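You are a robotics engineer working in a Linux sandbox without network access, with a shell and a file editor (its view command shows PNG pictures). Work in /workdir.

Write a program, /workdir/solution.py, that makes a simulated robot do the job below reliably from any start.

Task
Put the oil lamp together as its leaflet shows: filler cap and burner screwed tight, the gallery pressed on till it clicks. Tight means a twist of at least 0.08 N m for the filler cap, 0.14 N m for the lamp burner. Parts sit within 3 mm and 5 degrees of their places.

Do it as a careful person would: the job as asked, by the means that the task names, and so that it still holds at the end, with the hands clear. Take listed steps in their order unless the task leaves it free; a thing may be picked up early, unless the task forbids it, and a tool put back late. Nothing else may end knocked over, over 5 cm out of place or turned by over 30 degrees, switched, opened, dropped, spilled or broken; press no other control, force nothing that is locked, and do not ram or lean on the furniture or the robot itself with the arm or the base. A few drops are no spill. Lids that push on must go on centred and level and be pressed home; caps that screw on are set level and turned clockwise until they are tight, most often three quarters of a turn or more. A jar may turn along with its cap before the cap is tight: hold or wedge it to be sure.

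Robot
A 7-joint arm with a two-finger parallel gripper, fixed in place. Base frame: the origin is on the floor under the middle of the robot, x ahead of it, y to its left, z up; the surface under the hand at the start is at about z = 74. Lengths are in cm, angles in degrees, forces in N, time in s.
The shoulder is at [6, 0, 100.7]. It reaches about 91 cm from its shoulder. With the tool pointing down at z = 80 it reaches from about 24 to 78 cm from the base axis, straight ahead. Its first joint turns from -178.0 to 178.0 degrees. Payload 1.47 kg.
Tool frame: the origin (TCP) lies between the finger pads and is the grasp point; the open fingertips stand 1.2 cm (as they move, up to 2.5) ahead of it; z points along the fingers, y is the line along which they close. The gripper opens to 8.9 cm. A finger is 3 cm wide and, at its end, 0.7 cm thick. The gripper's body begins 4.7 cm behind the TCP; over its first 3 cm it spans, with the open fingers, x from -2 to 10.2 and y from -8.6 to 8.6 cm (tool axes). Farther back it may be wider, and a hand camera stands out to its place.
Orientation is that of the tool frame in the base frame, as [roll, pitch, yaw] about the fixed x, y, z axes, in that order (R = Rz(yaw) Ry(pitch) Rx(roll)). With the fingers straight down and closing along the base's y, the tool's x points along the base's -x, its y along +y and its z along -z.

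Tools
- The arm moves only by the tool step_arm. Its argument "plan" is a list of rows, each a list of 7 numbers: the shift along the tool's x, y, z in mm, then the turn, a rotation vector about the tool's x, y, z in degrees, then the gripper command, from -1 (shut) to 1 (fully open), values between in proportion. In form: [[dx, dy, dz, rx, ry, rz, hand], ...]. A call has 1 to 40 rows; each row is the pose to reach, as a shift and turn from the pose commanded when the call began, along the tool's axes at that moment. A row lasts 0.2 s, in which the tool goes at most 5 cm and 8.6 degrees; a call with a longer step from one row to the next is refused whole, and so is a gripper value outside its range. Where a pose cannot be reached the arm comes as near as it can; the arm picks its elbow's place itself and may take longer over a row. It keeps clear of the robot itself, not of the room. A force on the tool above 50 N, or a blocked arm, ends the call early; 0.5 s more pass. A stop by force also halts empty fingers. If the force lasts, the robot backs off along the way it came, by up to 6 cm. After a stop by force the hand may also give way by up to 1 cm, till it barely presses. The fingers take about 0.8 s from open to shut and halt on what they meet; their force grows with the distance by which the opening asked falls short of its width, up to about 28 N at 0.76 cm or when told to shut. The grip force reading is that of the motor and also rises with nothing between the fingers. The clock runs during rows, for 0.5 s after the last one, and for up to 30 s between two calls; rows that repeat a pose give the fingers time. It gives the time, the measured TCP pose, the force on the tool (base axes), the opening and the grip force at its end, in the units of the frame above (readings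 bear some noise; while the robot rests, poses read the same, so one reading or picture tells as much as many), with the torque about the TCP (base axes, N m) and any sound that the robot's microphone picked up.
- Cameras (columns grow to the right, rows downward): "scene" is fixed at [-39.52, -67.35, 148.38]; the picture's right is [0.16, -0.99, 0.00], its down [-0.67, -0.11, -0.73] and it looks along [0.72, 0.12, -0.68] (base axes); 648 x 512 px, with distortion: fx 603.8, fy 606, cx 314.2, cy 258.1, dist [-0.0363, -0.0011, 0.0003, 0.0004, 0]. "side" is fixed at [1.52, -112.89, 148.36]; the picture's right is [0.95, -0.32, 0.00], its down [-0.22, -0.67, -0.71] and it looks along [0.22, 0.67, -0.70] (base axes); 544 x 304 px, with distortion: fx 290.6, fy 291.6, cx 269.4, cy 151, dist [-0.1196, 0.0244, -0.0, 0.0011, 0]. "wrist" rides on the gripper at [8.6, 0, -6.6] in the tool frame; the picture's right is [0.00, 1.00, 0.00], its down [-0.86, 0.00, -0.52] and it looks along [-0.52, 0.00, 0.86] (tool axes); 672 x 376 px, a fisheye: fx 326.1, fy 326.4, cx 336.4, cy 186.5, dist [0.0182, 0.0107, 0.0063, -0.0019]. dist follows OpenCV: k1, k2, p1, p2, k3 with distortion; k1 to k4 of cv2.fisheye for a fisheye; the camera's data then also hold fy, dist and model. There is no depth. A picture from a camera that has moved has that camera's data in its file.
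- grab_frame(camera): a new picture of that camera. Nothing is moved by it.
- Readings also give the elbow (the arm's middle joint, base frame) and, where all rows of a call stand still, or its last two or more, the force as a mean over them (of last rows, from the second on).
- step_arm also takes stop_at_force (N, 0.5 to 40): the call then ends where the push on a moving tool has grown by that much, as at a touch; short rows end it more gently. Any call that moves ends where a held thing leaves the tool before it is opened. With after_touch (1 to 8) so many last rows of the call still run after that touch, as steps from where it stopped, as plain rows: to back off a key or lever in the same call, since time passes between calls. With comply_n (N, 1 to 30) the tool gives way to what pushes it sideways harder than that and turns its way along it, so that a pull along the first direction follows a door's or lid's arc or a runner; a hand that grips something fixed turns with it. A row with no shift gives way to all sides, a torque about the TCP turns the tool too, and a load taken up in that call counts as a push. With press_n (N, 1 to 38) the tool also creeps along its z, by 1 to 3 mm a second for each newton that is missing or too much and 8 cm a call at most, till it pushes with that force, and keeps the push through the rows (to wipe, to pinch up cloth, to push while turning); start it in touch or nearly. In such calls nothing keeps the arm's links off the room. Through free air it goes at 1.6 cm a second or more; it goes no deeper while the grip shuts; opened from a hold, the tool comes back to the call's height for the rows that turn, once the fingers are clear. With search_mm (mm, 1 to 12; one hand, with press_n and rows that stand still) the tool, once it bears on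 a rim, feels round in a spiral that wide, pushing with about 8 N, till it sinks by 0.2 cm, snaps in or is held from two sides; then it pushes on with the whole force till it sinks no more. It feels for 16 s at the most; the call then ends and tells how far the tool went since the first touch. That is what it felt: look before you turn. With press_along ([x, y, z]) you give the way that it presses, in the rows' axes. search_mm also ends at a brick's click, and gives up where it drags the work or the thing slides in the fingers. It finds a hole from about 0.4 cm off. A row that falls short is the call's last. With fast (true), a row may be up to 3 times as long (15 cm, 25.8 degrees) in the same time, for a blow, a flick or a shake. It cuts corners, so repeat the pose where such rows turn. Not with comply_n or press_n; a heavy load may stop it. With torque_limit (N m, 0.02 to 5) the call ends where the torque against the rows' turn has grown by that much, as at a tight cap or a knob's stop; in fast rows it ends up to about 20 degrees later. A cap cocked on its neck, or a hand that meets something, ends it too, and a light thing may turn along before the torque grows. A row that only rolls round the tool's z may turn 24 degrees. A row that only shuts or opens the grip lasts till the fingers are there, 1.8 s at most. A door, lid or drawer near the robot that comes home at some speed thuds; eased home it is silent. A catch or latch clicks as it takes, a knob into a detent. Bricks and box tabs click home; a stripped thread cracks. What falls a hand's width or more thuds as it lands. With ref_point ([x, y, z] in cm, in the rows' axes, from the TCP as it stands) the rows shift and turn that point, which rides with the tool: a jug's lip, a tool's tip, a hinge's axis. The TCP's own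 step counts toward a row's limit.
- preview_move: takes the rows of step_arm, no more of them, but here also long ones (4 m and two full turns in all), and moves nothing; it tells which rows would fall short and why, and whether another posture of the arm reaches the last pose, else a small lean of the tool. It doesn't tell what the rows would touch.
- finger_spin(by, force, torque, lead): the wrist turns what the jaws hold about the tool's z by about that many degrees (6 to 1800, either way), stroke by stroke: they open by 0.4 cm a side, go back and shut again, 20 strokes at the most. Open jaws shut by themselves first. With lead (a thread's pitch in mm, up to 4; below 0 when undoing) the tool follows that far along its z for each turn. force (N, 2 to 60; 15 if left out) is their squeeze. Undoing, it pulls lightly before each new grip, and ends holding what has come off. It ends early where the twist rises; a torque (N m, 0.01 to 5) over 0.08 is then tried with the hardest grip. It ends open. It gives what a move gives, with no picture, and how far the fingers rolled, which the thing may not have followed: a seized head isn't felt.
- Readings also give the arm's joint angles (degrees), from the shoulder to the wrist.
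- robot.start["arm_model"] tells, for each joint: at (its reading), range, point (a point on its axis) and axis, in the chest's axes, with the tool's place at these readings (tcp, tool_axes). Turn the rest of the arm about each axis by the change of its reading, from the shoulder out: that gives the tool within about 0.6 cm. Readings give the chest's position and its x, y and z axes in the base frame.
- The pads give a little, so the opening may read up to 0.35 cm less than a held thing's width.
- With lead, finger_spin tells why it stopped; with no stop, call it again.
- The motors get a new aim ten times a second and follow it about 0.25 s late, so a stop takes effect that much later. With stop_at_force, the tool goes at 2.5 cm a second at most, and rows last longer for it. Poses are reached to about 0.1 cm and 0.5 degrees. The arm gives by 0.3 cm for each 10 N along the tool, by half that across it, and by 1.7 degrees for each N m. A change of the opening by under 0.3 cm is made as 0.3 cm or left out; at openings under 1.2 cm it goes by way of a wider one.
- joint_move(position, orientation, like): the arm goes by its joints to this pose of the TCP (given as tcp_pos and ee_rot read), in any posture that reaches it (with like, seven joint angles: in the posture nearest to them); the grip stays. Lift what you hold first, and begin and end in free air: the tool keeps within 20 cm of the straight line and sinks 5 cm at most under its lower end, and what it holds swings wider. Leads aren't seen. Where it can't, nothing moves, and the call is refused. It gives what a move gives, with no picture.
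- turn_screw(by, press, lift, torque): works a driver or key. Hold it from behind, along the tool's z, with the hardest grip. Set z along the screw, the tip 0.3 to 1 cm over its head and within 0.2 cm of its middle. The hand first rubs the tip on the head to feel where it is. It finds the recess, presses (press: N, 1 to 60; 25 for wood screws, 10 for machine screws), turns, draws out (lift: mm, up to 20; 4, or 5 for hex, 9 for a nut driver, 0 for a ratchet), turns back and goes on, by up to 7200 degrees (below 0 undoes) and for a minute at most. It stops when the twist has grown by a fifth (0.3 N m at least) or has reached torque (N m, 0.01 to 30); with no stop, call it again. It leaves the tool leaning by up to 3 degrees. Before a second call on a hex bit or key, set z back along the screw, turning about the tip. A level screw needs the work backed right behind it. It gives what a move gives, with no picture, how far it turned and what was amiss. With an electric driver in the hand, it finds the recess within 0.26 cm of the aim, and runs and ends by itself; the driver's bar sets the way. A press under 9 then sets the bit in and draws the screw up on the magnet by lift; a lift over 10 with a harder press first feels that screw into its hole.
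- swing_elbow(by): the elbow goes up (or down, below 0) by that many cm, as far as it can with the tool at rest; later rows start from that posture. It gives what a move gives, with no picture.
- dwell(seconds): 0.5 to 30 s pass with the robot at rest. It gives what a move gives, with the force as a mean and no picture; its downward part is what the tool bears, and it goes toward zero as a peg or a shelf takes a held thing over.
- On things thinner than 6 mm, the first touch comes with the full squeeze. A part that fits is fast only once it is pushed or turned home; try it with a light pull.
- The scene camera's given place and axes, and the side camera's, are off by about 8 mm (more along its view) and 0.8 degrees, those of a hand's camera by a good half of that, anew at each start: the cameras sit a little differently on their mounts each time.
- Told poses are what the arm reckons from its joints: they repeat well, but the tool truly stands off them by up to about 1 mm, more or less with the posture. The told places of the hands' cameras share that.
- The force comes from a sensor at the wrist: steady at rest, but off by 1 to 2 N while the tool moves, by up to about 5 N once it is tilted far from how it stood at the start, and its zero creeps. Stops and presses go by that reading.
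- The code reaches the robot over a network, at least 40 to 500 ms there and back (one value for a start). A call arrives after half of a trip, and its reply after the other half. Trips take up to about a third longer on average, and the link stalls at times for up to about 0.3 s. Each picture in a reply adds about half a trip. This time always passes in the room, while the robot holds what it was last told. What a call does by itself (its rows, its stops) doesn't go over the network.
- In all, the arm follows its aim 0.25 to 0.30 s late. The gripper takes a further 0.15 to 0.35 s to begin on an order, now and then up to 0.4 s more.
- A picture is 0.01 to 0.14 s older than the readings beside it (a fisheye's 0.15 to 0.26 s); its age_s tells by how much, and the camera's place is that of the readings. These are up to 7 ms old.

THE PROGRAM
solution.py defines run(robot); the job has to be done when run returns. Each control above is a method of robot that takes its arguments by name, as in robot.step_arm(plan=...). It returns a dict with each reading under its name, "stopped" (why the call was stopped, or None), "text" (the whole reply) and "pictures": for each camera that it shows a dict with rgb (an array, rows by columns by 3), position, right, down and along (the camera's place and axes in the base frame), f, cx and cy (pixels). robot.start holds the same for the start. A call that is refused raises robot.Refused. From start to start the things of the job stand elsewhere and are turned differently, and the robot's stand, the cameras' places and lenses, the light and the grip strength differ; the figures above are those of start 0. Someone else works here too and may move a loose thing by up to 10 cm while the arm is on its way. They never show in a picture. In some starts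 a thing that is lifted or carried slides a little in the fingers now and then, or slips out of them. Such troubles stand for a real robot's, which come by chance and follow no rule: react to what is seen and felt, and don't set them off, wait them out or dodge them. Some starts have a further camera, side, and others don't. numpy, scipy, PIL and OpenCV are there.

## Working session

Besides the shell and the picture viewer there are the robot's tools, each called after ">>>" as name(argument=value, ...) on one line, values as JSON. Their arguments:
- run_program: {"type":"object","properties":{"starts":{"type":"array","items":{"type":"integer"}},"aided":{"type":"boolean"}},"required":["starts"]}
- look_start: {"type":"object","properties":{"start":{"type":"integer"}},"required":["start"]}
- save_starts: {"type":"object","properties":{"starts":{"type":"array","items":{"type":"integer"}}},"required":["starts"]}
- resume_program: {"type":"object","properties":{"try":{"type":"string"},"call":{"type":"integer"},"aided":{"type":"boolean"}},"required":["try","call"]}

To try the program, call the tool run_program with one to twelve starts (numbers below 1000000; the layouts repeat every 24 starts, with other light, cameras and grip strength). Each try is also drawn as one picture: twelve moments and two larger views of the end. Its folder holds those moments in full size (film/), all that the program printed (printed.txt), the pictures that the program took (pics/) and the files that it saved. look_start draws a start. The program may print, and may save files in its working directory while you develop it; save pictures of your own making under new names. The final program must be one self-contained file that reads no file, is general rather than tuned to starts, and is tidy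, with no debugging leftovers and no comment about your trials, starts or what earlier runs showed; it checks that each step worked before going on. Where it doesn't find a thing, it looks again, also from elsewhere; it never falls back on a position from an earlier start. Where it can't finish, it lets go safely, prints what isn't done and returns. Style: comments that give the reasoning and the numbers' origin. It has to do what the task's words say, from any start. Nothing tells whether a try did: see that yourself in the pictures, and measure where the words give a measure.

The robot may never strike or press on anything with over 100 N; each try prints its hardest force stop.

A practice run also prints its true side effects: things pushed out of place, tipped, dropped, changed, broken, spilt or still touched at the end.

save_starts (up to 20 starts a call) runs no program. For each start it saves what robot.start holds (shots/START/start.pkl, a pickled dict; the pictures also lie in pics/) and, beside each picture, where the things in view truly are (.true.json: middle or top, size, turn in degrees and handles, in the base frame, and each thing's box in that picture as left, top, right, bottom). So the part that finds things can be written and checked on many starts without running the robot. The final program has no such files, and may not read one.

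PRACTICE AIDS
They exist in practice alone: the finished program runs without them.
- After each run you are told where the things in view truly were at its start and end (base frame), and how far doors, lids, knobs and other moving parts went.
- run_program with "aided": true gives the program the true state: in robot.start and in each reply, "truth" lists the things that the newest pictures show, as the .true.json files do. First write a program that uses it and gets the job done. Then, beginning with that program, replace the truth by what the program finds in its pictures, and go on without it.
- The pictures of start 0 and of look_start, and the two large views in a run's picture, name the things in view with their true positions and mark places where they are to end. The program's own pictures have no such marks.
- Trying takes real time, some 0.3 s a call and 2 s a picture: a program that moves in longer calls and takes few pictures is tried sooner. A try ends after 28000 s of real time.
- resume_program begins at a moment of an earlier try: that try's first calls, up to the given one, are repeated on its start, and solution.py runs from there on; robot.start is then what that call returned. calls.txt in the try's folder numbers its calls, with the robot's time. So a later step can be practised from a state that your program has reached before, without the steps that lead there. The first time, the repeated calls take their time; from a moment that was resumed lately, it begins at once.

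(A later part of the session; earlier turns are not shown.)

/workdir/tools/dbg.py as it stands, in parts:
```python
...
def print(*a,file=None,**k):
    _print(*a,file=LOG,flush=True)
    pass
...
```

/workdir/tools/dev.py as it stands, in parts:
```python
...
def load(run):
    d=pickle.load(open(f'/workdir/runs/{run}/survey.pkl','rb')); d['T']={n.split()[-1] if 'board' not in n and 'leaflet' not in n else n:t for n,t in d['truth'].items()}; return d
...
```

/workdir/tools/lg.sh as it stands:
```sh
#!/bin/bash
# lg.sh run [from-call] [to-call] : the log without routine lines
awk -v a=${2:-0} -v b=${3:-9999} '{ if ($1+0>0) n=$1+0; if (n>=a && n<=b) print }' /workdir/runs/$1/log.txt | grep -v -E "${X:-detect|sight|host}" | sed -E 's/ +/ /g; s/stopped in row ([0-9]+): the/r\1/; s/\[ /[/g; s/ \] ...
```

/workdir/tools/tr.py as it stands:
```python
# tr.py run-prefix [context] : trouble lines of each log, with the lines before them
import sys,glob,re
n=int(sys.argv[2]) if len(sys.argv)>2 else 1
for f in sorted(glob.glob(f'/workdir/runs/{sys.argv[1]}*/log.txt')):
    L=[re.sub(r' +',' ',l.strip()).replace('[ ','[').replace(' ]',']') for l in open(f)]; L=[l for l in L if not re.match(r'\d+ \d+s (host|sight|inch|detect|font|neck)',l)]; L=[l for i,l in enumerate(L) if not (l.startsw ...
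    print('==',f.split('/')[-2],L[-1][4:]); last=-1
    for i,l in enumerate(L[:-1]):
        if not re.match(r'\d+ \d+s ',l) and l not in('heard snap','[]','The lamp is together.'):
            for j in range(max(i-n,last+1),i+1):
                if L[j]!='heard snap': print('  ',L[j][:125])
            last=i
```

>>> run_program(starts=[124,132,133,129,140,141,161,162,166,144,148,149], aided=true)

```text
start 124: the program ran to its end; ended at 989 s after 495 calls; force stops 0; side effects: none; picture: runs/046_start124/film.png
truly, at the start (base frame, cm): lamp font middle [39.6, -51.0, 80.8], turned -47.0 degrees; tube wick middle [59.3, -29.9, 77.0], turned 53.0 degrees; shade ring middle [74.2, -33.5, 75.9], turned -104.0 degrees; flame spreader middle [60.2, -43.6, 75.8], turned -10.0 degrees; lamp chimney middle [20.3, -61.5, 82.2], turned 38.0 degrees; lamp shade middle [27.5, -78.0, 79.5], turned -133.0 degrees; dust cover middle [16.2, -68.2, 76.4], turned -36.0 degrees; filler cap middle [58.9, -21.4, 75.9], turned -42.0 degrees; lamp burner middle [51.6, -34.0, 77.3], turned -137.0 degrees; chimney gallery middle [58.0, -38.6, 76.5], turned -129.0 degrees
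truly, at the end (base frame, cm): lamp font middle [39.6, -50.9, 80.8], turned -47.0 degrees; tube wick middle [39.6, -50.9, 85.8], turned 24.0 degrees; shade ring middle [39.6, -51.0, 85.1], turned 149.0 degrees; flame spreader middle [39.6, -50.9, 87.7], turned -88.0 degrees; lamp chimney middle [39.6, -50.9, 93.3], turned 66.0 degrees; lamp shade middle [39.6, -51.0, 89.6], turned -117.0 degrees; dust cover middle [39.6, -51.0, 101.2], turned -15.0 degrees; lamp burner middle [39.6, -50.9, 85.0], turned -149.0 degrees; chimney gallery middle [39.6, -50.9, 86.1], turned -131.0 degrees

start 132: the program ran to its end; ended at 900 s after 444 calls; force stops 0; side effects: none; picture: runs/046_start132/film.png
truly, at the start (base frame, cm): lamp font middle [68.3, -21.5, 80.8], turned -81.0 degrees; tube wick middle [52.9, 11.5, 77.0], turned -87.0 degrees; shade ring middle [73.0, 14.7, 75.9], turned 7.0 degrees; flame spreader middle [57.2, 13.8, 76.7], turned -62.0 degrees; lamp chimney middle [54.2, -57.5, 82.2], turned 98.0 degrees; lamp shade middle [67.1, -46.1, 79.5], turned 174.0 degrees; dust cover middle [54.6, -47.1, 76.4], turned -51.0 degrees; filler cap middle [61.7, 16.7, 75.9], turned -79.0 degrees; lamp burner middle [52.7, 2.7, 77.3], turned 83.0 degrees; chimney gallery middle [66.4, -0.8, 76.5], turned 42.0 degrees; burner board middle [64.5, 5.9, 75.3], turned -90.0 degrees
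truly, at the end (base frame, cm): lamp font middle [68.3, -21.5, 80.8], turned -81.0 degrees; tube wick middle [68.3, -21.5, 85.8], turned -112.0 degrees; shade ring middle [68.4, -21.5, 85.1], turned -19.0 degrees; flame spreader middle [68.2, -21.5, 87.7], turned -89.0 degrees; lamp chimney middle [68.2, -21.6, 93.3], turned 124.0 degrees; lamp shade middle [68.4, -21.5, 89.5], turned -164.0 degrees; dust cover middle [68.3, -21.6, 101.2], turned -19.0 degrees; lamp burner middle [68.3, -21.5, 85.0], turned 47.0 degrees; chimney gallery middle [68.3, -21.5, 86.1], turned 33.0 degrees; burner board middle [64.5, 5.9, 75.3], turned -90.0 degrees

start 133: the program ran to its end; ended at 1022 s after 524 calls; force stops 0; side effects: none; picture: runs/046_start133/film.png
truly, at the start (base frame, cm): lamp font middle [34.2, -55.5, 80.8], turned -22.0 degrees; tube wick middle [57.6, -23.2, 77.0], turned -152.0 degrees; shade ring middle [64.6, -36.6, 75.9], turned -118.0 degrees; flame spreader middle [49.5, -29.8, 76.7], turned -58.0 degrees; lamp chimney middle [0.7, -76.0, 82.2], turned 63.0 degrees; lamp shade middle [23.8, -80.6, 79.5], turned 134.0 degrees; dust cover middle [11.0, -64.1, 76.4], turned -52.0 degrees; filler cap middle [55.0, -27.5, 75.9], turned -108.0 degrees; lamp burner middle [40.4, -31.7, 77.1], turned -81.0 degrees; chimney gallery middle [50.0, -43.2, 76.5], turned 26.0 degrees
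truly, at the end (base frame, cm): lamp font middle [34.2, -55.4, 80.8], turned -21.0 degrees; tube wick middle [34.2, -55.4, 85.8], turned 165.0 degrees; shade ring middle [34.2, -55.5, 85.1], turned -143.0 degrees; flame spreader middle [34.3, -55.5, 87.7], turned -77.0 degrees; lamp chimney middle [34.2, -55.5, 93.3], turned 99.0 degrees; lamp shade middle [34.2, -55.5, 89.6], turned 66.0 degrees; dust cover middle [34.3, -55.5, 101.2], turned -23.0 degrees; filler cap middle [38.6, -57.2, 83.1], turned -163.0 degrees; lamp burner middle [34.2, -55.4, 85.0], turned -31.0 degrees; chimney gallery middle [34.2, -55.4, 86.1], turned 18.0 degrees

start 129: the program ran to its end; ended at 1204 s after 638 calls; force stops 0; side effects: none; picture: runs/046_start129/film.png
truly, at the start (base frame, cm): lamp font middle [69.1, -15.1, 80.8], turned 6.0 degrees; tube wick middle [57.8, 9.1, 77.0], turned 145.0 degrees; shade ring middle [67.7, 23.5, 75.9], turned -16.0 degrees; flame spreader middle [56.1, 23.4, 75.8], turned 6.0 degrees; lamp chimney middle [59.6, -53.0, 82.2], turned -119.0 degrees; lamp shade middle [70.5, -34.0, 79.5], turned -173.0 degrees; dust cover middle [51.6, -39.9, 76.4], turned 99.0 degrees; filler cap middle [76.7, 6.8, 75.9], turned 117.0 degrees; lamp burner middle [56.5, 0.2, 77.3], turned -171.0 degrees; chimney gallery middle [53.3, 17.3, 76.5], turned -39.0 degrees
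truly, at the end (base frame, cm): lamp font middle [69.1, -15.1, 80.8], turned 7.0 degrees; tube wick middle [69.2, -15.1, 85.8], turned 125.0 degrees; shade ring middle [69.2, -15.0, 85.1], turned -84.0 degrees; lamp chimney middle [69.2, -15.1, 93.3], turned -86.0 degrees; lamp shade middle [69.1, -15.1, 90.2], turned -163.0 degrees; dust cover middle [51.6, -39.9, 76.4], turned 99.0 degrees; filler cap middle [73.8, -14.5, 83.1], turned 83.0 degrees; lamp burner middle [69.1, -15.1, 85.0], turned -177.0 degrees; shade board middle [64.5, -41.5, 74.5], turned -87.0 degrees

start 140: the program ran to its end; ended at 769 s after 448 calls; force stops 0; side effects: none; picture: runs/046_start140/film.png
truly, at the start (base frame, cm): lamp font middle [71.1, -4.8, 80.8], turned 96.0 degrees; tube wick middle [58.8, 20.4, 77.0], turned -10.0 degrees; shade ring middle [71.6, 26.9, 75.9], turned -107.0 degrees; flame spreader middle [71.7, 13.0, 76.7], turned 113.0 degrees; lamp chimney middle [53.1, -29.1, 82.2], turned 172.0 degrees; lamp shade middle [69.4, -27.8, 79.5], turned -35.0 degrees; dust cover middle [65.9, -41.2, 76.4], turned -137.0 degrees; filler cap middle [57.7, 25.8, 75.9], turned 155.0 degrees; lamp burner middle [51.9, 11.6, 77.1], turned 98.0 degrees; chimney gallery middle [66.5, 11.4, 76.5], turned -89.0 degrees
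truly, at the end (base frame, cm): lamp font middle [71.1, -4.8, 80.8], turned 96.0 degrees; tube wick middle [71.1, -4.8, 85.8], turned -32.0 degrees; shade ring middle [71.1, -4.8, 85.1], turned -111.0 degrees; flame spreader middle [71.1, -4.8, 87.7], turned 106.0 degrees; lamp chimney middle [71.0, -4.8, 93.3], turned -154.0 degrees; lamp shade middle [71.1, -4.7, 89.6], turned -13.0 degrees; dust cover middle [71.1, -4.8, 101.2], turned -109.0 degrees; lamp burner middle [71.1, -4.8, 85.0], turned 150.0 degrees; chimney gallery middle [71.1, -4.8, 86.1], turned -103.0 degrees; burner board middle [65.8, 19.9, 75.3], turned -89.0 degrees

start 141: the program ran to its end; ended at 1008 s after 533 calls; force stops 0; side effects: none; picture: runs/046_start141/film.png
truly, at the start (base frame, cm): lamp font middle [35.3, -53.9, 80.8], turned -139.0 degrees; tube wick middle [60.4, -44.5, 77.0], turned 24.0 degrees; shade ring middle [67.5, -32.3, 75.9], turned 3.0 degrees; flame spreader middle [56.9, -40.3, 76.7], turned 102.0 degrees; lamp chimney middle [6.2, -71.2, 82.2], turned -128.0 degrees; lamp shade middle [26.1, -71.4, 79.5], turned -107.0 degrees; dust cover middle [11.0, -64.0, 76.4], turned -26.0 degrees; filler cap middle [42.5, -28.1, 74.9], turned 113.0 degrees; lamp burner middle [47.9, -35.3, 77.3], turned 128.0 degrees; chimney gallery middle [50.6, -45.4, 76.5], turned -147.0 degrees
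truly, at the end (base frame, cm): lamp font middle [35.2, -53.9, 80.8], turned -139.0 degrees; tube wick middle [35.2, -54.0, 85.8], turned -3.0 degrees; shade ring middle [35.2, -53.9, 85.1], turned -25.0 degrees; flame spreader middle [35.2, -54.0, 87.7], turned 76.0 degrees; lamp chimney middle [35.2, -54.0, 93.3], turned -103.0 degrees; lamp shade middle [35.2, -54.0, 89.6], turned -96.0 degrees; dust cover middle [35.2, -54.1, 101.2], turned -19.0 degrees; filler cap middle [31.7, -57.1, 83.1], turned 107.0 degrees; lamp burner middle [35.2, -53.9, 85.0], turned 115.0 degrees; chimney gallery middle [35.2, -53.9, 86.1], turned -162.0 degrees

start 161: the program ran to its end; ended at 816 s after 427 calls; force stops 0; side effects: none; picture: runs/046_start161/film.png
truly, at the start (base frame, cm): lamp font middle [64.4, -6.0, 80.8], turned -99.0 degrees; tube wick middle [52.8, 22.4, 77.0], turned -94.0 degrees; shade ring middle [70.1, 23.9, 75.9], turned 110.0 degrees; flame spreader middle [69.9, 12.1, 76.7], turned 102.0 degrees; lamp chimney middle [62.1, -43.1, 82.2], turned -3.0 degrees; lamp shade middle [71.9, -31.1, 79.5], turned -114.0 degrees; dust cover middle [52.4, -37.1, 76.4], turned -150.0 degrees; filler cap middle [50.8, 35.7, 75.1], turned -157.0 degrees; lamp burner middle [54.4, 12.7, 77.3], turned -95.0 degrees; chimney gallery middle [63.3, 10.4, 76.5], turned -95.0 degrees
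truly, at the end (base frame, cm): lamp font middle [64.4, -6.0, 80.8], turned -99.0 degrees; tube wick middle [64.5, -6.0, 85.8], turned -121.0 degrees; shade ring middle [64.5, -6.0, 85.1], turned 83.0 degrees; flame spreader middle [64.5, -6.0, 87.7], turned 69.0 degrees; lamp chimney middle [64.5, -6.1, 93.3], turned 40.0 degrees; lamp shade middle [64.5, -6.0, 89.6], turned -95.0 degrees; dust cover middle [64.6, -6.1, 101.2], turned -133.0 degrees; filler cap middle [63.7, -10.7, 83.0], turned 136.0 degrees; lamp burner middle [64.4, -6.0, 85.0], turned -99.0 degrees; chimney gallery middle [64.4, -6.0, 86.1], turned -80.0 degrees; burner board middle [63.4, 19.0, 75.3], turned -95.0 degrees

start 162: the program ran to its end; ended at 852 s after 509 calls; force stops 0; side effects: none; picture: runs/046_start162/film.png
truly, at the start (base frame, cm): lamp font middle [43.9, -59.5, 80.8], turned 136.0 degrees; tube wick middle [58.0, -22.6, 77.0], turned 114.0 degrees; shade ring middle [68.5, -32.7, 75.9], turned 110.0 degrees; flame spreader middle [60.1, -48.1, 76.7], turned -6.0 degrees; lamp chimney middle [5.9, -67.3, 82.2], turned -159.0 degrees; lamp shade middle [18.1, -79.0, 79.5], turned -26.0 degrees; dust cover middle [11.7, -61.6, 76.4], turned 40.0 degrees; filler cap middle [52.4, -15.7, 74.9], turned -120.0 degrees; lamp burner middle [40.7, -30.4, 77.1], turned 79.0 degrees; chimney gallery middle [50.6, -41.3, 76.5], turned -135.0 degrees; shade board middle [17.5, -71.6, 74.5], turned -139.0 degrees
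truly, at the end (base frame, cm): lamp font middle [42.2, -56.6, 80.8], turned 134.0 degrees; tube wick middle [42.2, -56.7, 85.8], turned 71.0 degrees; shade ring middle [42.1, -56.7, 85.1], turned 79.0 degrees; flame spreader middle [42.2, -56.6, 87.7], turned -29.0 degrees; lamp chimney middle [42.1, -56.6, 93.3], turned -134.0 degrees; lamp shade middle [42.2, -56.6, 89.6], turned 2.0 degrees; dust cover middle [42.1, -56.7, 101.2], turned 61.0 degrees; filler cap middle [38.9, -53.3, 83.1], turned -158.0 degrees; lamp burner middle [42.2, -56.6, 85.0], turned 160.0 degrees; chimney gallery middle [42.2, -56.6, 86.1], turned -152.0 degrees; burner board middle [56.2, -35.0, 75.3], turned -135.0 degrees

start 166: the program ran to its end; ended at 1231 s after 658 calls; force stops 0; side effects: none; picture: runs/046_start166/film.png
truly, at the start (base frame, cm): lamp font middle [68.7, -4.3, 80.8], turned 65.0 degrees; tube wick middle [58.2, 21.5, 77.0], turned 4.0 degrees; shade ring middle [63.0, 33.8, 75.9], turned 151.0 degrees; flame spreader middle [73.0, 14.9, 76.7], turned -66.0 degrees; lamp chimney middle [57.6, -41.1, 82.2], turned 58.0 degrees; lamp shade middle [71.6, -35.8, 79.5], turned 70.0 degrees; dust cover middle [53.2, -28.4, 76.4], turned 36.0 degrees; filler cap middle [48.7, 20.1, 74.9], turned -130.0 degrees; lamp burner middle [56.6, 12.5, 77.3], turned -90.0 degrees; chimney gallery middle [65.6, 11.1, 76.5], turned -90.0 degrees
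truly, at the end (base frame, cm): lamp font middle [68.7, -4.3, 80.8], turned 66.0 degrees; tube wick middle [68.7, -4.3, 85.8], turned -22.0 degrees; shade ring middle [68.6, -4.4, 85.1], turned 99.0 degrees; flame spreader middle [68.7, -4.4, 87.7], turned -73.0 degrees; lamp chimney middle [68.6, -4.3, 93.3], turned 57.0 degrees; lamp shade middle [68.6, -4.3, 89.5], turned 103.0 degrees; dust cover middle [68.7, -4.3, 101.2], turned 65.0 degrees; filler cap middle [70.6, 0.0, 83.1], turned 165.0 degrees; lamp burner middle [68.7, -4.3, 85.0], turned -102.0 degrees; chimney gallery middle [68.7, -4.3, 86.1], turned -130.0 degrees; burner board middle [65.1, 19.6, 75.3], turned -90.0 degrees

start 144: the program ran to its end; ended at 1080 s after 524 calls; force stops 0; side effects: none; picture: runs/046_start144/film.png
truly, at the start (base frame, cm): lamp font middle [40.2, -46.8, 80.8], turned -34.0 degrees; tube wick middle [45.9, -22.8, 75.1], turned -125.0 degrees; shade ring middle [68.7, -25.3, 75.9], turned -124.0 degrees; flame spreader middle [65.4, -36.7, 76.7], turned -100.0 degrees; lamp chimney middle [5.1, -50.5, 76.5], turned 70.0 degrees; lamp shade middle [26.5, -74.7, 79.5], turned -84.0 degrees; dust cover middle [24.2, -56.3, 76.4], turned -75.0 degrees; filler cap middle [62.5, -16.0, 75.9], turned 90.0 degrees; lamp burner middle [52.4, -29.9, 77.3], turned 43.0 degrees; chimney gallery middle [57.6, -34.7, 76.5], turned -124.0 degrees
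truly, at the end (base frame, cm): lamp font middle [40.3, -46.8, 80.8], turned -33.0 degrees; tube wick middle [40.4, -46.8, 85.8], turned -178.0 degrees; shade ring middle [40.3, -46.8, 85.1], turned -162.0 degrees; flame spreader middle [40.3, -46.8, 87.7], turned -104.0 degrees; lamp chimney middle [40.3, -46.9, 93.3], turned 142.0 degrees; lamp shade middle [40.3, -46.8, 89.6], turned -71.0 degrees; dust cover middle [40.4, -46.9, 101.2], turned -55.0 degrees; filler cap middle [44.3, -49.3, 83.1], turned 95.0 degrees; lamp burner middle [40.3, -46.8, 85.0], turned 34.0 degrees; chimney gallery middle [40.3, -46.8, 86.1], turned -152.0 degrees

start 148: the program ran to its end; ended at 794 s after 492 calls; force stops 0; side effects: none; picture: runs/046_start148/film.png
truly, at the start (base frame, cm): lamp font middle [39.6, -51.0, 80.8], turned -47.0 degrees; tube wick middle [59.3, -29.9, 77.0], turned 53.0 degrees; shade ring middle [74.2, -33.5, 75.9], turned -104.0 degrees; flame spreader middle [60.2, -43.6, 75.8], turned -10.0 degrees; lamp chimney middle [20.3, -61.5, 82.2], turned 38.0 degrees; lamp shade middle [27.5, -78.0, 79.5], turned -133.0 degrees; dust cover middle [16.2, -68.2, 76.4], turned -36.0 degrees; filler cap middle [58.9, -21.4, 75.9], turned -42.0 degrees; lamp burner middle [51.6, -34.0, 77.3], turned -137.0 degrees; chimney gallery middle [58.0, -38.6, 76.5], turned -129.0 degrees
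truly, at the end (base frame, cm): lamp font middle [39.6, -50.9, 80.8], turned -46.0 degrees; tube wick middle [39.6, -51.0, 85.8], turned 17.0 degrees; shade ring middle [39.7, -50.9, 85.1], turned -87.0 degrees; flame spreader middle [39.7, -50.9, 87.7], turned -98.0 degrees; lamp chimney middle [39.6, -50.9, 93.3], turned 58.0 degrees; lamp shade middle [39.7, -50.8, 89.6], turned -121.0 degrees; dust cover middle [39.6, -50.9, 101.2], turned -11.0 degrees; filler cap middle [42.9, -54.3, 83.1], turned -62.0 degrees; lamp burner middle [39.6, -50.9, 85.0], turned -154.0 degrees; chimney gallery middle [39.6, -50.9, 86.1], turned -134.0 degrees

start 149: the program ran to its end; ended at 790 s after 467 calls; force stops 0; side effects: none; picture: runs/046_start149/film.png
truly, at the start (base frame, cm): lamp font middle [68.4, -5.4, 80.8], turned -62.0 degrees; tube wick middle [54.3, 29.2, 77.0], turned 96.0 degrees; shade ring middle [70.8, 25.0, 75.9], turned -90.0 degrees; flame spreader middle [60.9, 20.8, 76.7], turned 91.0 degrees; lamp chimney middle [55.3, -29.6, 82.2], turned -163.0 degrees; lamp shade middle [51.0, -44.3, 79.1], turned 135.0 degrees; dust cover middle [67.9, -39.1, 76.4], turned -40.0 degrees; filler cap middle [76.5, 12.6, 75.9], turned 137.0 degrees; lamp burner middle [52.1, 14.4, 77.1], turned -63.0 degrees; chimney gallery middle [66.8, 13.8, 76.5], turned -13.0 degrees
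truly, at the end (base frame, cm): lamp font middle [68.4, -5.4, 80.8], turned -62.0 degrees; tube wick middle [68.4, -5.4, 85.8], turned 54.0 degrees; shade ring middle [68.4, -5.4, 85.1], turned -124.0 degrees; flame spreader middle [68.4, -5.3, 87.7], turned 71.0 degrees; lamp chimney middle [68.4, -5.4, 93.3], turned -135.0 degrees; lamp shade middle [68.4, -5.3, 89.6], turned 169.0 degrees; dust cover middle [68.4, -5.5, 101.2], turned -13.0 degrees; filler cap middle [70.6, -9.5, 83.1], turned 35.0 degrees; lamp burner middle [68.4, -5.4, 85.0], turned -30.0 degrees; chimney gallery middle [68.4, -5.4, 86.1], turned -29.0 degrees
```

```bash
cd /workdir; python3 tools/tr.py 046
```

```text
== 046_start124 493 calls 88 pics 1406 s real 155 cpu
   326 633s held spreader e[0.09 -0.01 -0.05] tilt 77/78 T[-0.01 -0.07 0.07] 0.25 [-0.07 -0.02 0.02] 0.39
   refused joint_move it found no way there; nothing moved
   flame spreader: the arm stopped on its way
   335 652s held spreader e[-0.03 0.04 -0.07] tilt 72/73 T[-0.08 0.04 -0.] 0.24 [0.04 -0.01 0.01] 0.32
   refused joint_move it found no way there; nothing moved
== 046_start129 638 calls 135 pics 1648 s real 183 cpu
   240 478s held ring e[0. -0.02 0.11] tilt 13/13 T[-0.04 0.02 -0.1] 0.30 [0.07 -0.07 0.07] 0.76
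   shade ring: no free way for the hand
   486 975s sits shade e[-0.04 0.11 0.22] tilt 1/8 0.14 [-0.14 0.05 0.85] 1.26 3
   shade: it doesn't sit in its place
   shade: the lamp isn't to be seen
   shade: the lamp isn't to be seen
   shade: the lamp isn't to be seen
   shade: the lamp isn't to be seen
   shade: the lamp isn't to be seen
   Not done: shade, dust cover
== 046_start132 444 calls 82 pics 1383 s real 152 cpu
   247 491s grip gallery 5.07
   stopped 248 stopped in row 5: the held thing left the tool; the commanded pose is now the measured one
   gallery: it slipped out of the fingers
== 046_start133 524 calls 101 pics 1549 s real 203 cpu
   224 431s grip ring 0.45
   stopped 225 stopped in row 5: the held thing left the tool; the commanded pose is now the measured one
   shade ring: it slipped out of the fingers
   411 801s held shade e[-0.03 0.06 0.07] tilt 0/0 T[0.03 0.02 -0.09] 0.35 [0.01 0.02 -0.03] 0.37
   shade: no free way for the hand
== 046_start140 448 calls 84 pics 1303 s real 158 cpu
   313 532s inspect chimney e[-30.99 4.63 -4.52] tilt 84/0 0.02
   chimney: it is no longer where it was seen
== 046_start141 533 calls 94 pics 1533 s real 265 cpu
== 046_start144 523 calls 99 pics 1503 s real 163 cpu
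   158 328s grip burner 2.92
   stopped 159 stopped in row 5: the held thing left the tool; the commanded pose is now the measured one
   burner: it slipped out of the fingers
   372 763s held chimney e[0.18 -0.26 -0.06] tilt 95/94 T[-0.17 -0.07 0.26] 0.14 [-0.03 -0.05 -0.02] 0.12
   refused joint_move it found no way there; nothing moved
   396 817s grip chimney 3.81
   stopped 397 stopped in row 5: the held thing left the tool; the commanded pose is now the measured one
   chimney: it slipped out of the fingers
== 046_start148 491 calls 88 pics 1236 s real 161 cpu
   309 489s held spreader e[-0.02 -0.08 -0.1] tilt 77/78 T[-0.05 0.06 0.1] 0.29 [-0.06 -0. 0.02] 0.38
   refused joint_move it found no way there; nothing moved
   409 681s grip cover 0.00
   dust cover: the fingers didn't close on it as planned
== 046_start149 466 calls 85 pics 1300 s real 163 cpu
   241 404s grip ring 0.00
   shade ring: the fingers didn't close on it as planned
   415 702s held shade e[-0. 0.03 0.] tilt 5/5 T[-0.01 -0.03 -0.02] 0.32 [0.01 -0.04 0.03] 0.41
   refused joint_move it found no way there; nothing moved
== 046_start161 427 calls 72 pics 1271 s real 136 cpu
== 046_start162 509 calls 94 pics 1363 s real 203 cpu
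== 046_start166 658 calls 128 pics 1756 s real 292 cpu
   325 590s held gallery e[-0.1 0.07 -0.04] tilt 0/0 T[-0.11 -0.05 0.02] 0.33 [0.02 -0.02 0.03] 0.59
   heard thud
   gallery: it slipped out of the fingers
   485 913s grip chimney 3.81
   stopped 486 stopped in row 5: the held thing left the tool; the commanded pose is now the measured one
   chimney: it slipped out of the fingers
   561 1055s grip shade 6.40
   stopped 562 stopped in row 5: the held thing left the tool; the commanded pose is now the measured one
   shade: it slipped out of the fingers
```

```bash
cd /workdir; X="detect" tools/lg.sh 046_start129 440 530 | cut -c1-130| head -70; echo; X="detect" tools/lg.sh 046_start148 400 410;  X="detect" tools/lg.sh 046_start149 232 245
```

```text
449 876s sight font e[0.03 0.1 -0.03] tilt 0/0 0.25 [0.07 -0.02 0.]
449 876s host gallery e[0.04 0.07 -0.01] tilt 0/0 0.19 [0.01 -0.04 0.]
449 876s sits chimney e[0.09 -0. 0.23] tilt 0/0 0.25 [-0.06 0.03 0.21] 0.08 3
449 876s plan shade True 60.00 [-7.86 0. 5.45] 60.00
456 917s hover shade e[-0.01 0.01 0.] tilt 0/0 0.46
459 924s grip shade 6.36
461 926s held shade e[-0.04 0.08 0.07] tilt 0/0 T[0.03 -0.05 -0.09] 0.41 [0.05 -0.02 -0.02] 0.19
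466 934s held shade e[0.11 -0.73 -1.14] tilt 1/0 T[-0.84 0.66 0.83] 0.12 [-1.25 -0.03 0.91] 0.91
466 934s sight font e[0. 0.14 -0.03] tilt 0/0 0.28 [-0.03 0.04 -0.]
466 934s host ring e[-0.07 0.04 0.01] tilt 0/0 0.35 [0. 0.02 -0.]
469 944s held shade e[0.25 0. -1.52] tilt 0/2 T[-1.22 -0.1 0.94] 0.16 [0.04 0.01 0.06] 0.28
472 951s lower shade e[0.31 -0.01 -1.47] tilt 1/1 -0.43 [-1.6 -0.5 1.5] 
475 955s sight font e[-0.09 0.12 -0.03] tilt 0/0 0.13 [-0.09 -0.02 0.]
475 955s sits shade e[0.04 0.14 0.65] tilt 0/8 0.10 [-0.02 -0.01 1.28] 0.31 1
486 975s sight font e[0.03 0.11 -0.03] tilt 0/0 0.19 [0.03 -0.03 0.]
486 975s host ring e[-0.09 0. 0.01] tilt 0/0 0.27 [-0.05 -0.01 0.]
486 975s sits shade e[-0.04 0.11 0.22] tilt 1/8 0.14 [-0.14 0.05 0.85] 1.26 3
shade: it doesn't sit in its place
516 1020s sight font e[0.07 0.09 -0.03] tilt 0/0 0.12 [0.03 -0.02 0.]
shade: the lamp isn't to be seen

406 676s hover cover e[-0.12 0.1 -0.] tilt 0/0 0.40
409 681s grip cover 0.00
dust cover: the fingers didn't close on it as planned
232 388s sight font e[-0.05 0.02 -0.03] tilt 0/0 0.38 [-0.06 0.01 -0.]
232 388s host font e[-0.06 0.01 -0.03] tilt 0/0 0.40 [-0.01 -0.01 -0.]
232 388s sits burner e[-0.06 0.02 -0.05] tilt 0/0 0.27 [-0. -0.01 -0.05] 0.39 1
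232 388s plan ring True 0.00 [0. 6.77 3.69] 0.00
238 399s hover ring e[-0.04 0.03 0.09] tilt 0/0 0.37
241 404s grip ring 0.00
shade ring: the fingers didn't close on it as planned
```

```bash
cd /workdir; export OMP_NUM_THREADS=1 OPENBLAS_NUM_THREADS=1; C=2 python3 tools/ov.py 046_start129:461:f 046_start129:466:f 046_start129:469:f 046_start129:475:f; sed -n 460,474p runs/046_start129/calls.txt; python3 - <<'E'
import pickle
L=pickle.load(open('/workdir/runs/046_start129/log.pkl','rb'))
for t in L['trace']:
    if 460<=t[0]<=472: print(t[:5])
for s in L['shots']:
    if 460<=s['n']<=476: print(s['n'],s['truth'].get('lamp shade',{}).get('centre'),s['truth'].get('lamp shade',{}).get('tilt'),s['pic'].get('age_s'))
E
```

```text
460 926.1 s step_arm
461 926.5 s grab_frame
462 929.3 s joint_move
463 930.9 s joint_move
464 933.1 s joint_move
465 934.5 s dwell
466 934.9 s grab_frame
467 937.0 s step_arm
468 944.4 s step_arm
469 944.8 s grab_frame
470 946.8 s step_arm
471 949.5 s step_arm
472 950.9 s dwell
473 952.6 s step_arm
474 955.0 s step_arm
(460, 'step_arm', [69.74, -33.6, 88.5], [-179.9, -59.9, -25.7], [-30.5, 39.9, 1.2, 109.5, -6.3, -29.3, 2.9])
(462, 'joint_move', [69.69, -33.55, 114.03], [-179.7, -59.7, -26.0], [-27.2, 14.9, 0.3, 100.3, 11.5, 5.2, -12.0])
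(463, 'joint_move', [68.38, -14.77, 113.97], [-179.7, -60.0, -15.4], [-6.9, 0.2, -8.0, 119.2, -13.5, 0.5, 13.8])
(464, 'joint_move', [68.37, -14.75, 111.28], [179.4, -60.2, -14.5], [-6.9, 2.0, -9.8, 121.2, -23.6, -3.7, 22.8])
(465, 'dwell', [68.24, -15.37, 111.52], [179.5, -60.3, -15.2], [-7.1, 2.0, -10.0, 121.1, -23.0, -3.6, 22.2])
(467, 'step_arm', [68.24, -13.87, 111.13], [179.3, -60.4, -14.0], [-5.1, 1.7, -12.0, 121.4, -31.7, -4.1, 30.5])
(468, 'step_arm', [68.12, -14.91, 97.91], [178.2, -61.3, -14.3], [41.6, 38.9, -74.6, 123.7, -45.9, -37.9, 68.1])
(470, 'step_arm', [68.1, -14.56, 97.53], [178.2, -61.3, -14.3], [42.2, 39.5, -74.7, 124.3, -44.8, -38.3, 67.8])
(471, 'step_arm', [68.04, -14.57, 95.68], [179.0, -60.7, -15.1], [40.6, 41.8, -72.6, 124.8, -42.3, -40.0, 67.0])
(472, 'dwell', [68.03, -14.58, 95.68], [179.0, -60.7, -15.1], [40.6, 41.8, -72.6, 124.8, -42.3, -40.0, 67.0])
461 [70.5, -34.0, 83.4] 0 0.229
466 [69.1, -14.9, 106.1] 0 0.245
469 [69.0, -15.3, 92.9] 2 0.229
475 [69.1, -15.1, 90.2] 8 0.245
```

View /workdir/v/a.png

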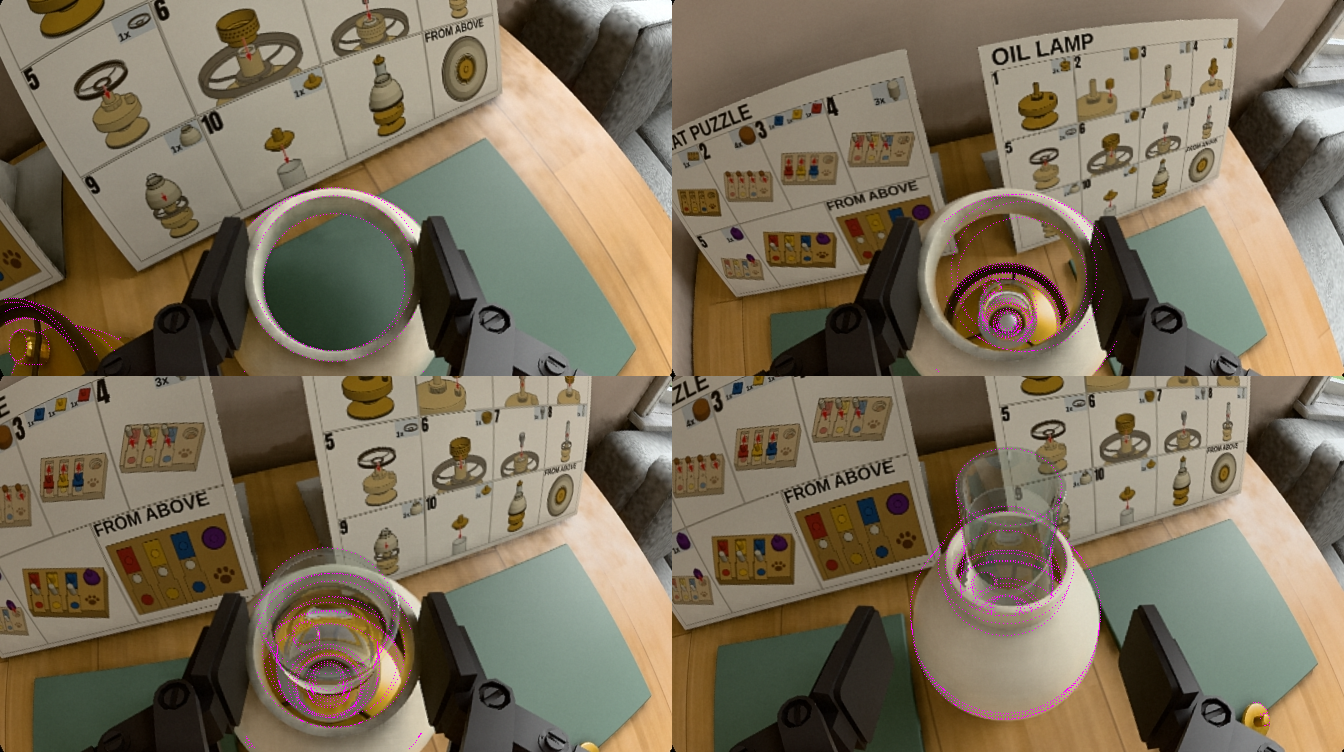

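```bash
cd /workdir; export OMP_NUM_THREADS=1 OPENBLAS_NUM_THREADS=1; cat > tools/creep.py <<'E'
import pickle,glob,sys,numpy as np
np.set_printoptions(precision=2,suppress=True,linewidth=200)
allD=[]
for f in sorted(sum((glob.glob(f'/workdir/runs/{a}*/log.pkl') for a in sys.argv[1:]),[])):
    L=pickle.load(open(f,'rb')); T=L.get('trace')
    if not T: continue
    o=np.array([(np.array(s['pic']['position'])-s['p'])@s['R'] for s in L['shots']]); d=np.linalg.norm(o-np.median(o,0),axis=1); allD+=list(d)
    out=[]
    for s,x in zip(L['shots'],d):
        if x>0.06:
            t=[t for t in T if t[0]<=s['n']][-1]; out.append(f"{s['n']}:{x:.2f} {t[1][:5]} q6={t[4][5]:.0f} {[m[0] for m in s['marks']][:1]}")
    big=[(b[0],b[1][:5],int(np.abs(np.array(b[4])-a[4])[2]),int(a[4][5]),int(b[4][5])) for a,b in zip(T,T[1:]) if b[1]=='step_arm' and np.abs(np.array(b[4])-a[4])[2]>15]
    print(f.split('/')[-2],*out,'| elbow swings',big)
print(np.percentile(allD,[50,90,99,99.9]))
E
python3 tools/creep.py 046
```

```text
046_start124 37:0.09 dwell q6=81 [] 42:0.07 dwell q6=57 [] 53:0.08 dwell q6=74 [] 64:0.06 dwell q6=74 ['inspect'] 70:0.10 dwell q6=53 [] 150:0.08 step_ q6=69 ['sight'] 239:0.06 step_ q6=66 ['sight'] 245:0.06 dwell q6=70 ['hover'] 250:0.08 step_ q6=68 ['held'] 255:0.06 dwell q6=69 ['held'] 345:0.06 dwell q6=58 ['held'] 382:0.07 dwell q6=86 [] 386:0.08 dwell q6=85 [] 390:0.07 dwell q6=60 ['sight'] 461:0.10 step_ q6=8 ['sight'] | elbow swings [(113, 'step_', 18, 62, 63), (115, 'step_', 18, 63, 63), (117, 'step_', 18, 63, 64), (119, 'step_', 17, 64, 63), (121, 'step_', 18, 63, 64), (123, 'step_', 17, 64, 63), (125, 'step_', 18, 63, 65), (127, 'step_', 17, 64, 64), (129, 'step_', 18, 64, 64), (131, 'step_', 17, 64, 63), (133, 'step_', 18, 63, 65), (135, 'step_', 17, 64, 63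), (137, 'step_', 18, 63, 65), (139, 'step_', 17, 64, 62), (206, 'step_', 30, 59, 61), (208, 'step_', 29, 61, 59), (210, 'step_', 30, 59, 62), (212, 'step_', 29, 62, 59), (214, 'step_', 30, 59, 61), (216, 'step_', 29, 61, 59), (218, 'step_', 30, 59, 61), (220, 'step_', 30, 61, 59), (222, 'step_', 30, 59, 61), (224, 'step_', 29, 61, 59), (226, 'step_', 30, 59, 62), (228, 'step_', 29, 62, 59), (330, 'step_', 43, -13, -20), (331, 'step_', 22, -20, -29), (333, 'step_', 16, -45, -56), (339, 'step_', 22, -27, -11), (454, 'step_', 21, -3, 8)]
046_start129 37:0.07 dwell q6=-27 [] 73:0.06 dwell q6=89 [] 242:0.08 step_ q6=70 ['held'] 358:0.07 dwell q6=53 [] 398:0.07 step_ q6=50 ['held'] 413:0.06 step_ q6=74 ['sight'] 449:0.07 dwell q6=64 ['sight'] 466:0.75 dwell q6=-4 ['held'] 636:0.06 dwell q6=29 ['sight'] | elbow swings [(92, 'step_', 15, 71, 71), (94, 'step_', 16, 71, 71), (96, 'step_', 15, 71, 71), (98, 'step_', 16, 71, 71), (100, 'step_', 15, 71, 71), (102, 'step_', 16, 71, 71), (104, 'step_', 15, 71, 71), (106, 'step_', 16, 71, 70), (108, 'step_', 15, 70, 71), (110, 'step_', 16, 71, 71), (112, 'step_', 15, 71, 71), (114, 'step_', 16, 71, 71), (116, 'step_', 15, 71, 71), (118, 'step_', 15, 71, 70), (184, 'step_', 29, 64, 66), (186, 'step_', 31, 66, 64), (188, 'step_', 29, 64, 66), (190, 'step_', 31, 66, 64), (192, 'step_', 29, 64, 66), (194, 'step_', 31, 66, 64), (196, 'step_', 30, 64, 66), (198, 'step_', 30, 65, 65), (200, 'step_', 30, 65, 66), (202, 'step_', 30, 65, 65), (204, 'step_', 30, 65, 66), (206, 'step_', 30, 65, 64), (468, 'step_', 62, -4, -37)]
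046_start132 41:0.08 dwell q6=87 [] 119:0.08 dwell q6=50 [] 337:0.07 step_ q6=46 ['held'] 376:0.08 step_ q6=55 ['sight'] | elbow swings [(77, 'step_', 17, 68, 69), (79, 'step_', 16, 69, 68), (81, 'step_', 16, 68, 69), (83, 'step_', 16, 68, 69), (85, 'step_', 16, 69, 69), (87, 'step_', 15, 69, 68), (89, 'step_', 16, 68, 70), (91, 'step_', 16, 69, 69), (93, 'step_', 16, 69, 70), (95, 'step_', 16, 70, 68), (97, 'step_', 16, 68, 69), (99, 'step_', 15, 69, 68), (101, 'step_', 16, 68, 70), (103, 'step_', 15, 69, 68), (181, 'step_', 28, 66, 68), (183, 'step_', 31, 68, 66), (185, 'step_', 29, 66, 68), (187, 'step_', 30, 68, 66), (189, 'step_', 29, 66, 67), (191, 'step_', 30, 67, 67), (193, 'step_', 29, 67, 67), (195, 'step_', 30, 68, 66), (197, 'step_', 30, 66, 68), (199, 'step_', 30, 67, 66), (201, 'step_', 30, 66, 67), (203, 'step_', 30, 67, 67), (405, 'step_', 18, 0, 5)]
046_start133 36:0.06 dwell q6=82 [] 56:0.06 step_ q6=47 ['held'] 141:0.07 dwell q6=52 [] 263:0.06 dwell q6=87 [] 400:0.06 dwell q6=103 ['sight'] 458:0.07 dwell q6=104 [] 462:0.07 dwell q6=-7 [] 466:0.08 dwell q6=104 ['sight'] 477:0.08 step_ q6=91 ['held'] | elbow swings [(77, 'step_', 17, 64, 64), (79, 'step_', 16, 65, 63), (81, 'step_', 17, 63, 64), (83, 'step_', 17, 63, 64), (85, 'step_', 17, 64, 64), (87, 'step_', 17, 64, 63), (89, 'step_', 17, 63, 64), (91, 'step_', 17, 65, 63), (93, 'step_', 17, 63, 64), (95, 'step_', 17, 64, 64), (97, 'step_', 17, 64, 65), (99, 'step_', 17, 65, 63), (101, 'step_', 17, 63, 64), (103, 'step_', 16, 64, 63), (182, 'step_', 30, 61, 63), (184, 'step_', 29, 62, 60), (186, 'step_', 30, 60, 64), (188, 'step_', 29, 63, 60), (190, 'step_', 30, 60, 64), (192, 'step_', 29, 63, 61), (194, 'step_', 30, 61, 64), (196, 'step_', 30, 64, 60), (198, 'step_', 30, 60, 64), (200, 'step_', 30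, 63, 61), (202, 'step_', 30, 60, 63), (204, 'step_', 30, 63, 61)]
046_start140 17:0.06 dwell q6=29 [] 33:0.07 dwell q6=89 [] 41:0.08 dwell q6=89 [] 144:0.06 dwell q6=52 [] 310:0.09 dwell q6=63 [] 313:0.07 dwell q6=60 ['inspect'] 356:0.08 dwell q6=94 ['sight'] | elbow swings [(78, 'step_', 15, 61, 62), (80, 'step_', 15, 62, 60), (82, 'step_', 15, 60, 62), (84, 'step_', 15, 62, 61), (86, 'step_', 15, 61, 62), (88, 'step_', 15, 62, 61), (90, 'step_', 15, 61, 63), (92, 'step_', 15, 62, 61), (94, 'step_', 15, 61, 62), (96, 'step_', 15, 62, 61), (98, 'step_', 15, 61, 62), (100, 'step_', 15, 62, 61), (102, 'step_', 15, 61, 62), (104, 'step_', 15, 62, 62), (106, 'step_', 15, 62, 63), (108, 'step_', 15, 62, 61), (181, 'step_', 28, 65, 67), (183, 'step_', 32, 67, 64), (185, 'step_', 29, 64, 66), (187, 'step_', 31, 66, 64), (189, 'step_', 29, 64, 66), (191, 'step_', 31, 66, 65), (193, 'step_', 29, 65, 66), (195, 'step_', 30, 66, 66), (197, 'step_', 29, 66, 66), (199, 'step_', 30, 66, 66), (201, 'step_', 30, 65, 66), (203, 'step_', 30, 66, 66), (409, 'step_', 15, -1, 7)]
046_start141 32:0.08 dwell q6=81 [] 52:0.09 dwell q6=44 [] 84:0.07 dwell q6=46 [] 106:0.08 dwell q6=71 ['held'] 115:0.08 dwell q6=45 [] 128:0.07 dwell q6=80 ['hover'] 146:0.07 dwell q6=45 [] 182:0.07 dwell q6=46 [] 204:0.07 step_ q6=89 ['held'] 209:0.07 step_ q6=89 ['held'] 215:0.08 step_ q6=96 ['sight'] 352:0.08 step_ q6=66 ['sight'] 363:0.08 step_ q6=66 ['held'] 478:0.06 dwell q6=-5 ['held'] | elbow swings [(225, 'step_', 19, 59, 60), (227, 'step_', 15, 59, 58), (229, 'step_', 18, 58, 60), (231, 'step_', 15, 60, 58), (233, 'step_', 18, 58, 61), (235, 'step_', 16, 61, 58), (237, 'step_', 18, 58, 60), (239, 'step_', 16, 60, 59), (241, 'step_', 18, 59, 61), (243, 'step_', 16, 61, 59), (245, 'step_', 17, 59, 61), (247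, 'step_', 16, 61, 59), (249, 'step_', 17, 59, 61), (251, 'step_', 16, 61, 59), (319, 'step_', 31, 59, 62), (321, 'step_', 29, 61, 59), (323, 'step_', 30, 59, 62), (325, 'step_', 29, 61, 60), (327, 'step_', 30, 60, 62), (329, 'step_', 29, 62, 60), (331, 'step_', 30, 60, 62), (333, 'step_', 29, 62, 60), (335, 'step_', 30, 60, 62), (337, 'step_', 29, 62, 60), (339, 'step_', 30, 60, 62), (341, 'step_', 29, 62, 59), (480, 'step_', 110, -4, -36)]
046_start144 37:0.07 dwell q6=77 [] 44:0.06 dwell q6=59 ['font'] 62:0.08 step_ q6=79 ['held'] 115:0.11 dwell q6=46 [] 120:0.06 dwell q6=46 [] 197:0.07 dwell q6=82 [] 264:0.07 step_ q6=62 ['sight'] 344:0.07 step_ q6=63 ['held'] 359:0.08 dwell q6=61 [] 362:0.07 dwell q6=64 ['inspect'] 367:0.10 dwell q6=45 ['hover'] 372:0.11 step_ q6=42 ['held'] 431:0.07 dwell q6=82 [] 435:0.07 dwell q6=82 [] 493:0.07 dwell q6=53 ['hover'] 498:0.06 step_ q6=51 ['held'] | elbow swings [(75, 'step_', 17, 58, 59), (77, 'step_', 16, 59, 58), (79, 'step_', 17, 57, 58), (81, 'step_', 17, 58, 58), (83, 'step_', 17, 58, 59), (85, 'step_', 17, 59, 58), (87, 'step_', 17, 58, 59), (89, 'step_', 16, 59, 58), (91, 'step_', 17, 58, 59), (93, 'step_', 16, 59, 59), (95, 'step_', 17, 59, 59), (97, 'step_', 17, 59, 58), (99, 'step_', 17, 58, 60), (101, 'step_', 17, 59, 58), (231, 'step_', 29, 56, 57), (233, 'step_', 27, 57, 56), (235, 'step_', 29, 56, 57), (237, 'step_', 27, 58, 55), (239, 'step_', 29, 55, 58), (241, 'step_', 28, 58, 55), (243, 'step_', 28, 55, 58), (245, 'step_', 28, 58, 56), (247, 'step_', 28, 56, 58), (249, 'step_', 28, 58, 55), (251, 'step_', 28, 55, 58), (253, 'step_', 28, 58, 55)]
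046_start148 46:0.07 dwell q6=58 ['font'] 290:0.06 dwell q6=73 [] 453:0.09 dwell q6=100 ['sight'] | elbow swings [(95, 'step_', 18, 62, 64), (97, 'step_', 17, 64, 63), (99, 'step_', 18, 63, 64), (101, 'step_', 17, 64, 63), (103, 'step_', 18, 63, 64), (105, 'step_', 17, 64, 63), (107, 'step_', 18, 63, 64), (109, 'step_', 17, 64, 63), (111, 'step_', 18, 63, 64), (113, 'step_', 17, 64, 63), (115, 'step_', 18, 63, 64), (117, 'step_', 18, 64, 63), (119, 'step_', 18, 63, 64), (121, 'step_', 18, 64, 63), (190, 'step_', 30, 59, 61), (192, 'step_', 29, 61, 59), (194, 'step_', 30, 59, 61), (196, 'step_', 30, 61, 59), (198, 'step_', 30, 59, 61), (200, 'step_', 29, 62, 59), (202, 'step_', 30, 59, 62), (204, 'step_', 29, 62, 59), (206, 'step_', 30, 59, 62), (208, 'step_', 29, 61, 59), (210, 'step_', 30, 59, 62), (212, 'step_', 29, 62, 58), (391, 'step_', 25, -2, 7)]
046_start149 161:0.06 dwell q6=53 [] 277:0.06 dwell q6=88 [] 390:0.11 step_ q6=91 ['sight'] | elbow swings [(79, 'step_', 17, 62, 63), (81, 'step_', 17, 63, 62), (83, 'step_', 17, 62, 64), (85, 'step_', 17, 64, 62), (87, 'step_', 17, 62, 63), (89, 'step_', 17, 63, 62), (91, 'step_', 17, 62, 64), (93, 'step_', 17, 64, 62), (95, 'step_', 17, 62, 64), (97, 'step_', 17, 64, 62), (99, 'step_', 17, 62, 63), (101, 'step_', 17, 63, 62), (103, 'step_', 17, 62, 63), (105, 'step_', 17, 63, 62), (199, 'step_', 28, 61, 63), (201, 'step_', 31, 63, 61), (203, 'step_', 29, 61, 63), (205, 'step_', 31, 63, 61), (207, 'step_', 29, 61, 63), (209, 'step_', 31, 62, 61), (211, 'step_', 29, 61, 62), (213, 'step_', 30, 62, 61), (215, 'step_', 29, 61, 62), (217, 'step_', 30, 62, 61), (219, 'step_', 29, 61, 62), (221, 'step_', 30, 62, 61), (427, 'step_', 17, -1, 6)]
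046_start161 37:0.07 dwell q6=77 [] 64:0.08 dwell q6=54 ['hover'] 74:0.08 dwell q6=91 ['held'] 111:0.09 step_ q6=59 ['held'] 117:0.08 step_ q6=65 ['sight'] 395:0.06 step_ q6=8 ['sight'] | elbow swings [(224, 'step_', 27, 57, 58), (226, 'step_', 29, 57, 57), (228, 'step_', 27, 57, 58), (230, 'step_', 29, 58, 57), (232, 'step_', 27, 57, 57), (234, 'step_', 29, 57, 57), (236, 'step_', 27, 57, 58), (238, 'step_', 28, 57, 57), (240, 'step_', 27, 57, 58), (242, 'step_', 28, 58, 57), (244, 'step_', 28, 57, 57), (246, 'step_', 28, 57, 57)]
046_start162 94:0.06 dwell q6=59 [] 105:0.07 dwell q6=46 [] 110:0.07 dwell q6=46 [] 118:0.09 dwell q6=49 ['hover'] 123:0.08 step_ q6=47 ['held'] 142:0.07 dwell q6=48 [] 146:0.06 dwell q6=49 ['inspect'] 150:0.08 dwell q6=70 ['hover'] 155:0.06 step_ q6=67 ['held'] 159:0.06 dwell q6=74 ['held'] 168:0.09 dwell q6=48 [] 173:0.08 dwell q6=48 [] 275:0.09 dwell q6=52 [] 280:0.08 dwell q6=52 [] 300:0.07 step_ q6=77 ['held'] 436:0.06 dwell q6=58 ['hover'] 490:0.06 step_ q6=38 ['held'] | elbow swings [(211, 'step_', 18, 59, 59), (213, 'step_', 16, 59, 58), (215, 'step_', 17, 58, 60), (217, 'step_', 16, 60, 58), (219, 'step_', 17, 58, 60), (221, 'step_', 16, 59, 58), (223, 'step_', 18, 58, 59), (225, 'step_', 17, 60, 58), (227, 'step_', 17, 58, 59), (229, 'step_', 17, 59, 59), (231, 'step_', 17, 59, 60), (233, 'step_', 17, 60, 58), (235, 'step_', 17, 58, 60), (237, 'step_', 17, 60, 59), (313, 'step_', 29, 69, 71), (315, 'step_', 29, 71, 69), (317, 'step_', 29, 69, 71), (319, 'step_', 29, 71, 68), (321, 'step_', 29, 69, 71), (323, 'step_', 29, 71, 68), (325, 'step_', 29, 68, 71), (327, 'step_', 29, 71, 68), (329, 'step_', 29, 68, 71), (331, 'step_', 29, 71, 68), (333, 'step_', 29, 68, 71), (335, 'step_', 29, 71, 69), (473, 'step_', 44, -2, -29)]
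046_start166 77:0.07 dwell q6=70 ['held'] 91:0.07 dwell q6=45 [] 110:0.06 dwell q6=59 ['held'] 125:0.07 dwell q6=44 [] 133:0.08 dwell q6=52 ['hover'] 368:0.07 dwell q6=89 [] 386:0.08 dwell q6=66 ['inspect'] 410:0.06 dwell q6=59 [] 429:0.06 dwell q6=42 ['held'] 438:0.06 step_ q6=43 ['sight'] 524:0.07 dwell q6=89 [] 589:0.06 dwell q6=21 [] 599:0.07 dwell q6=65 [] 622:0.10 step_ q6=7 ['held'] | elbow swings [(159, 'step_', 16, 62, 62), (161, 'step_', 19, 62, 61), (163, 'step_', 17, 61, 62), (165, 'step_', 19, 61, 62), (167, 'step_', 17, 62, 62), (169, 'step_', 19, 61, 61), (171, 'step_', 17, 61, 62), (173, 'step_', 19, 62, 61), (175, 'step_', 17, 61, 61), (177, 'step_', 19, 61, 62), (179, 'step_', 17, 62, 61), (181, 'step_', 18, 61, 61), (183, 'step_', 17, 62, 61), (185, 'step_', 18, 61, 62), (246, 'step_', 28, 62, 63), (248, 'step_', 31, 63, 61), (250, 'step_', 29, 61, 63), (252, 'step_', 31, 63, 61), (254, 'step_', 29, 61, 63), (256, 'step_', 31, 62, 61), (258, 'step_', 29, 61, 62), (260, 'step_', 31, 62, 61), (262, 'step_', 30, 61, 62), (264, 'step_', 30, 62, 62), (266, 'step_', 29, 62, 62), (268, 'step_', 30, 62, 62), (621, 'step_', 19, -2, 7)]
[0.03 0.06 0.09 0.11]
```

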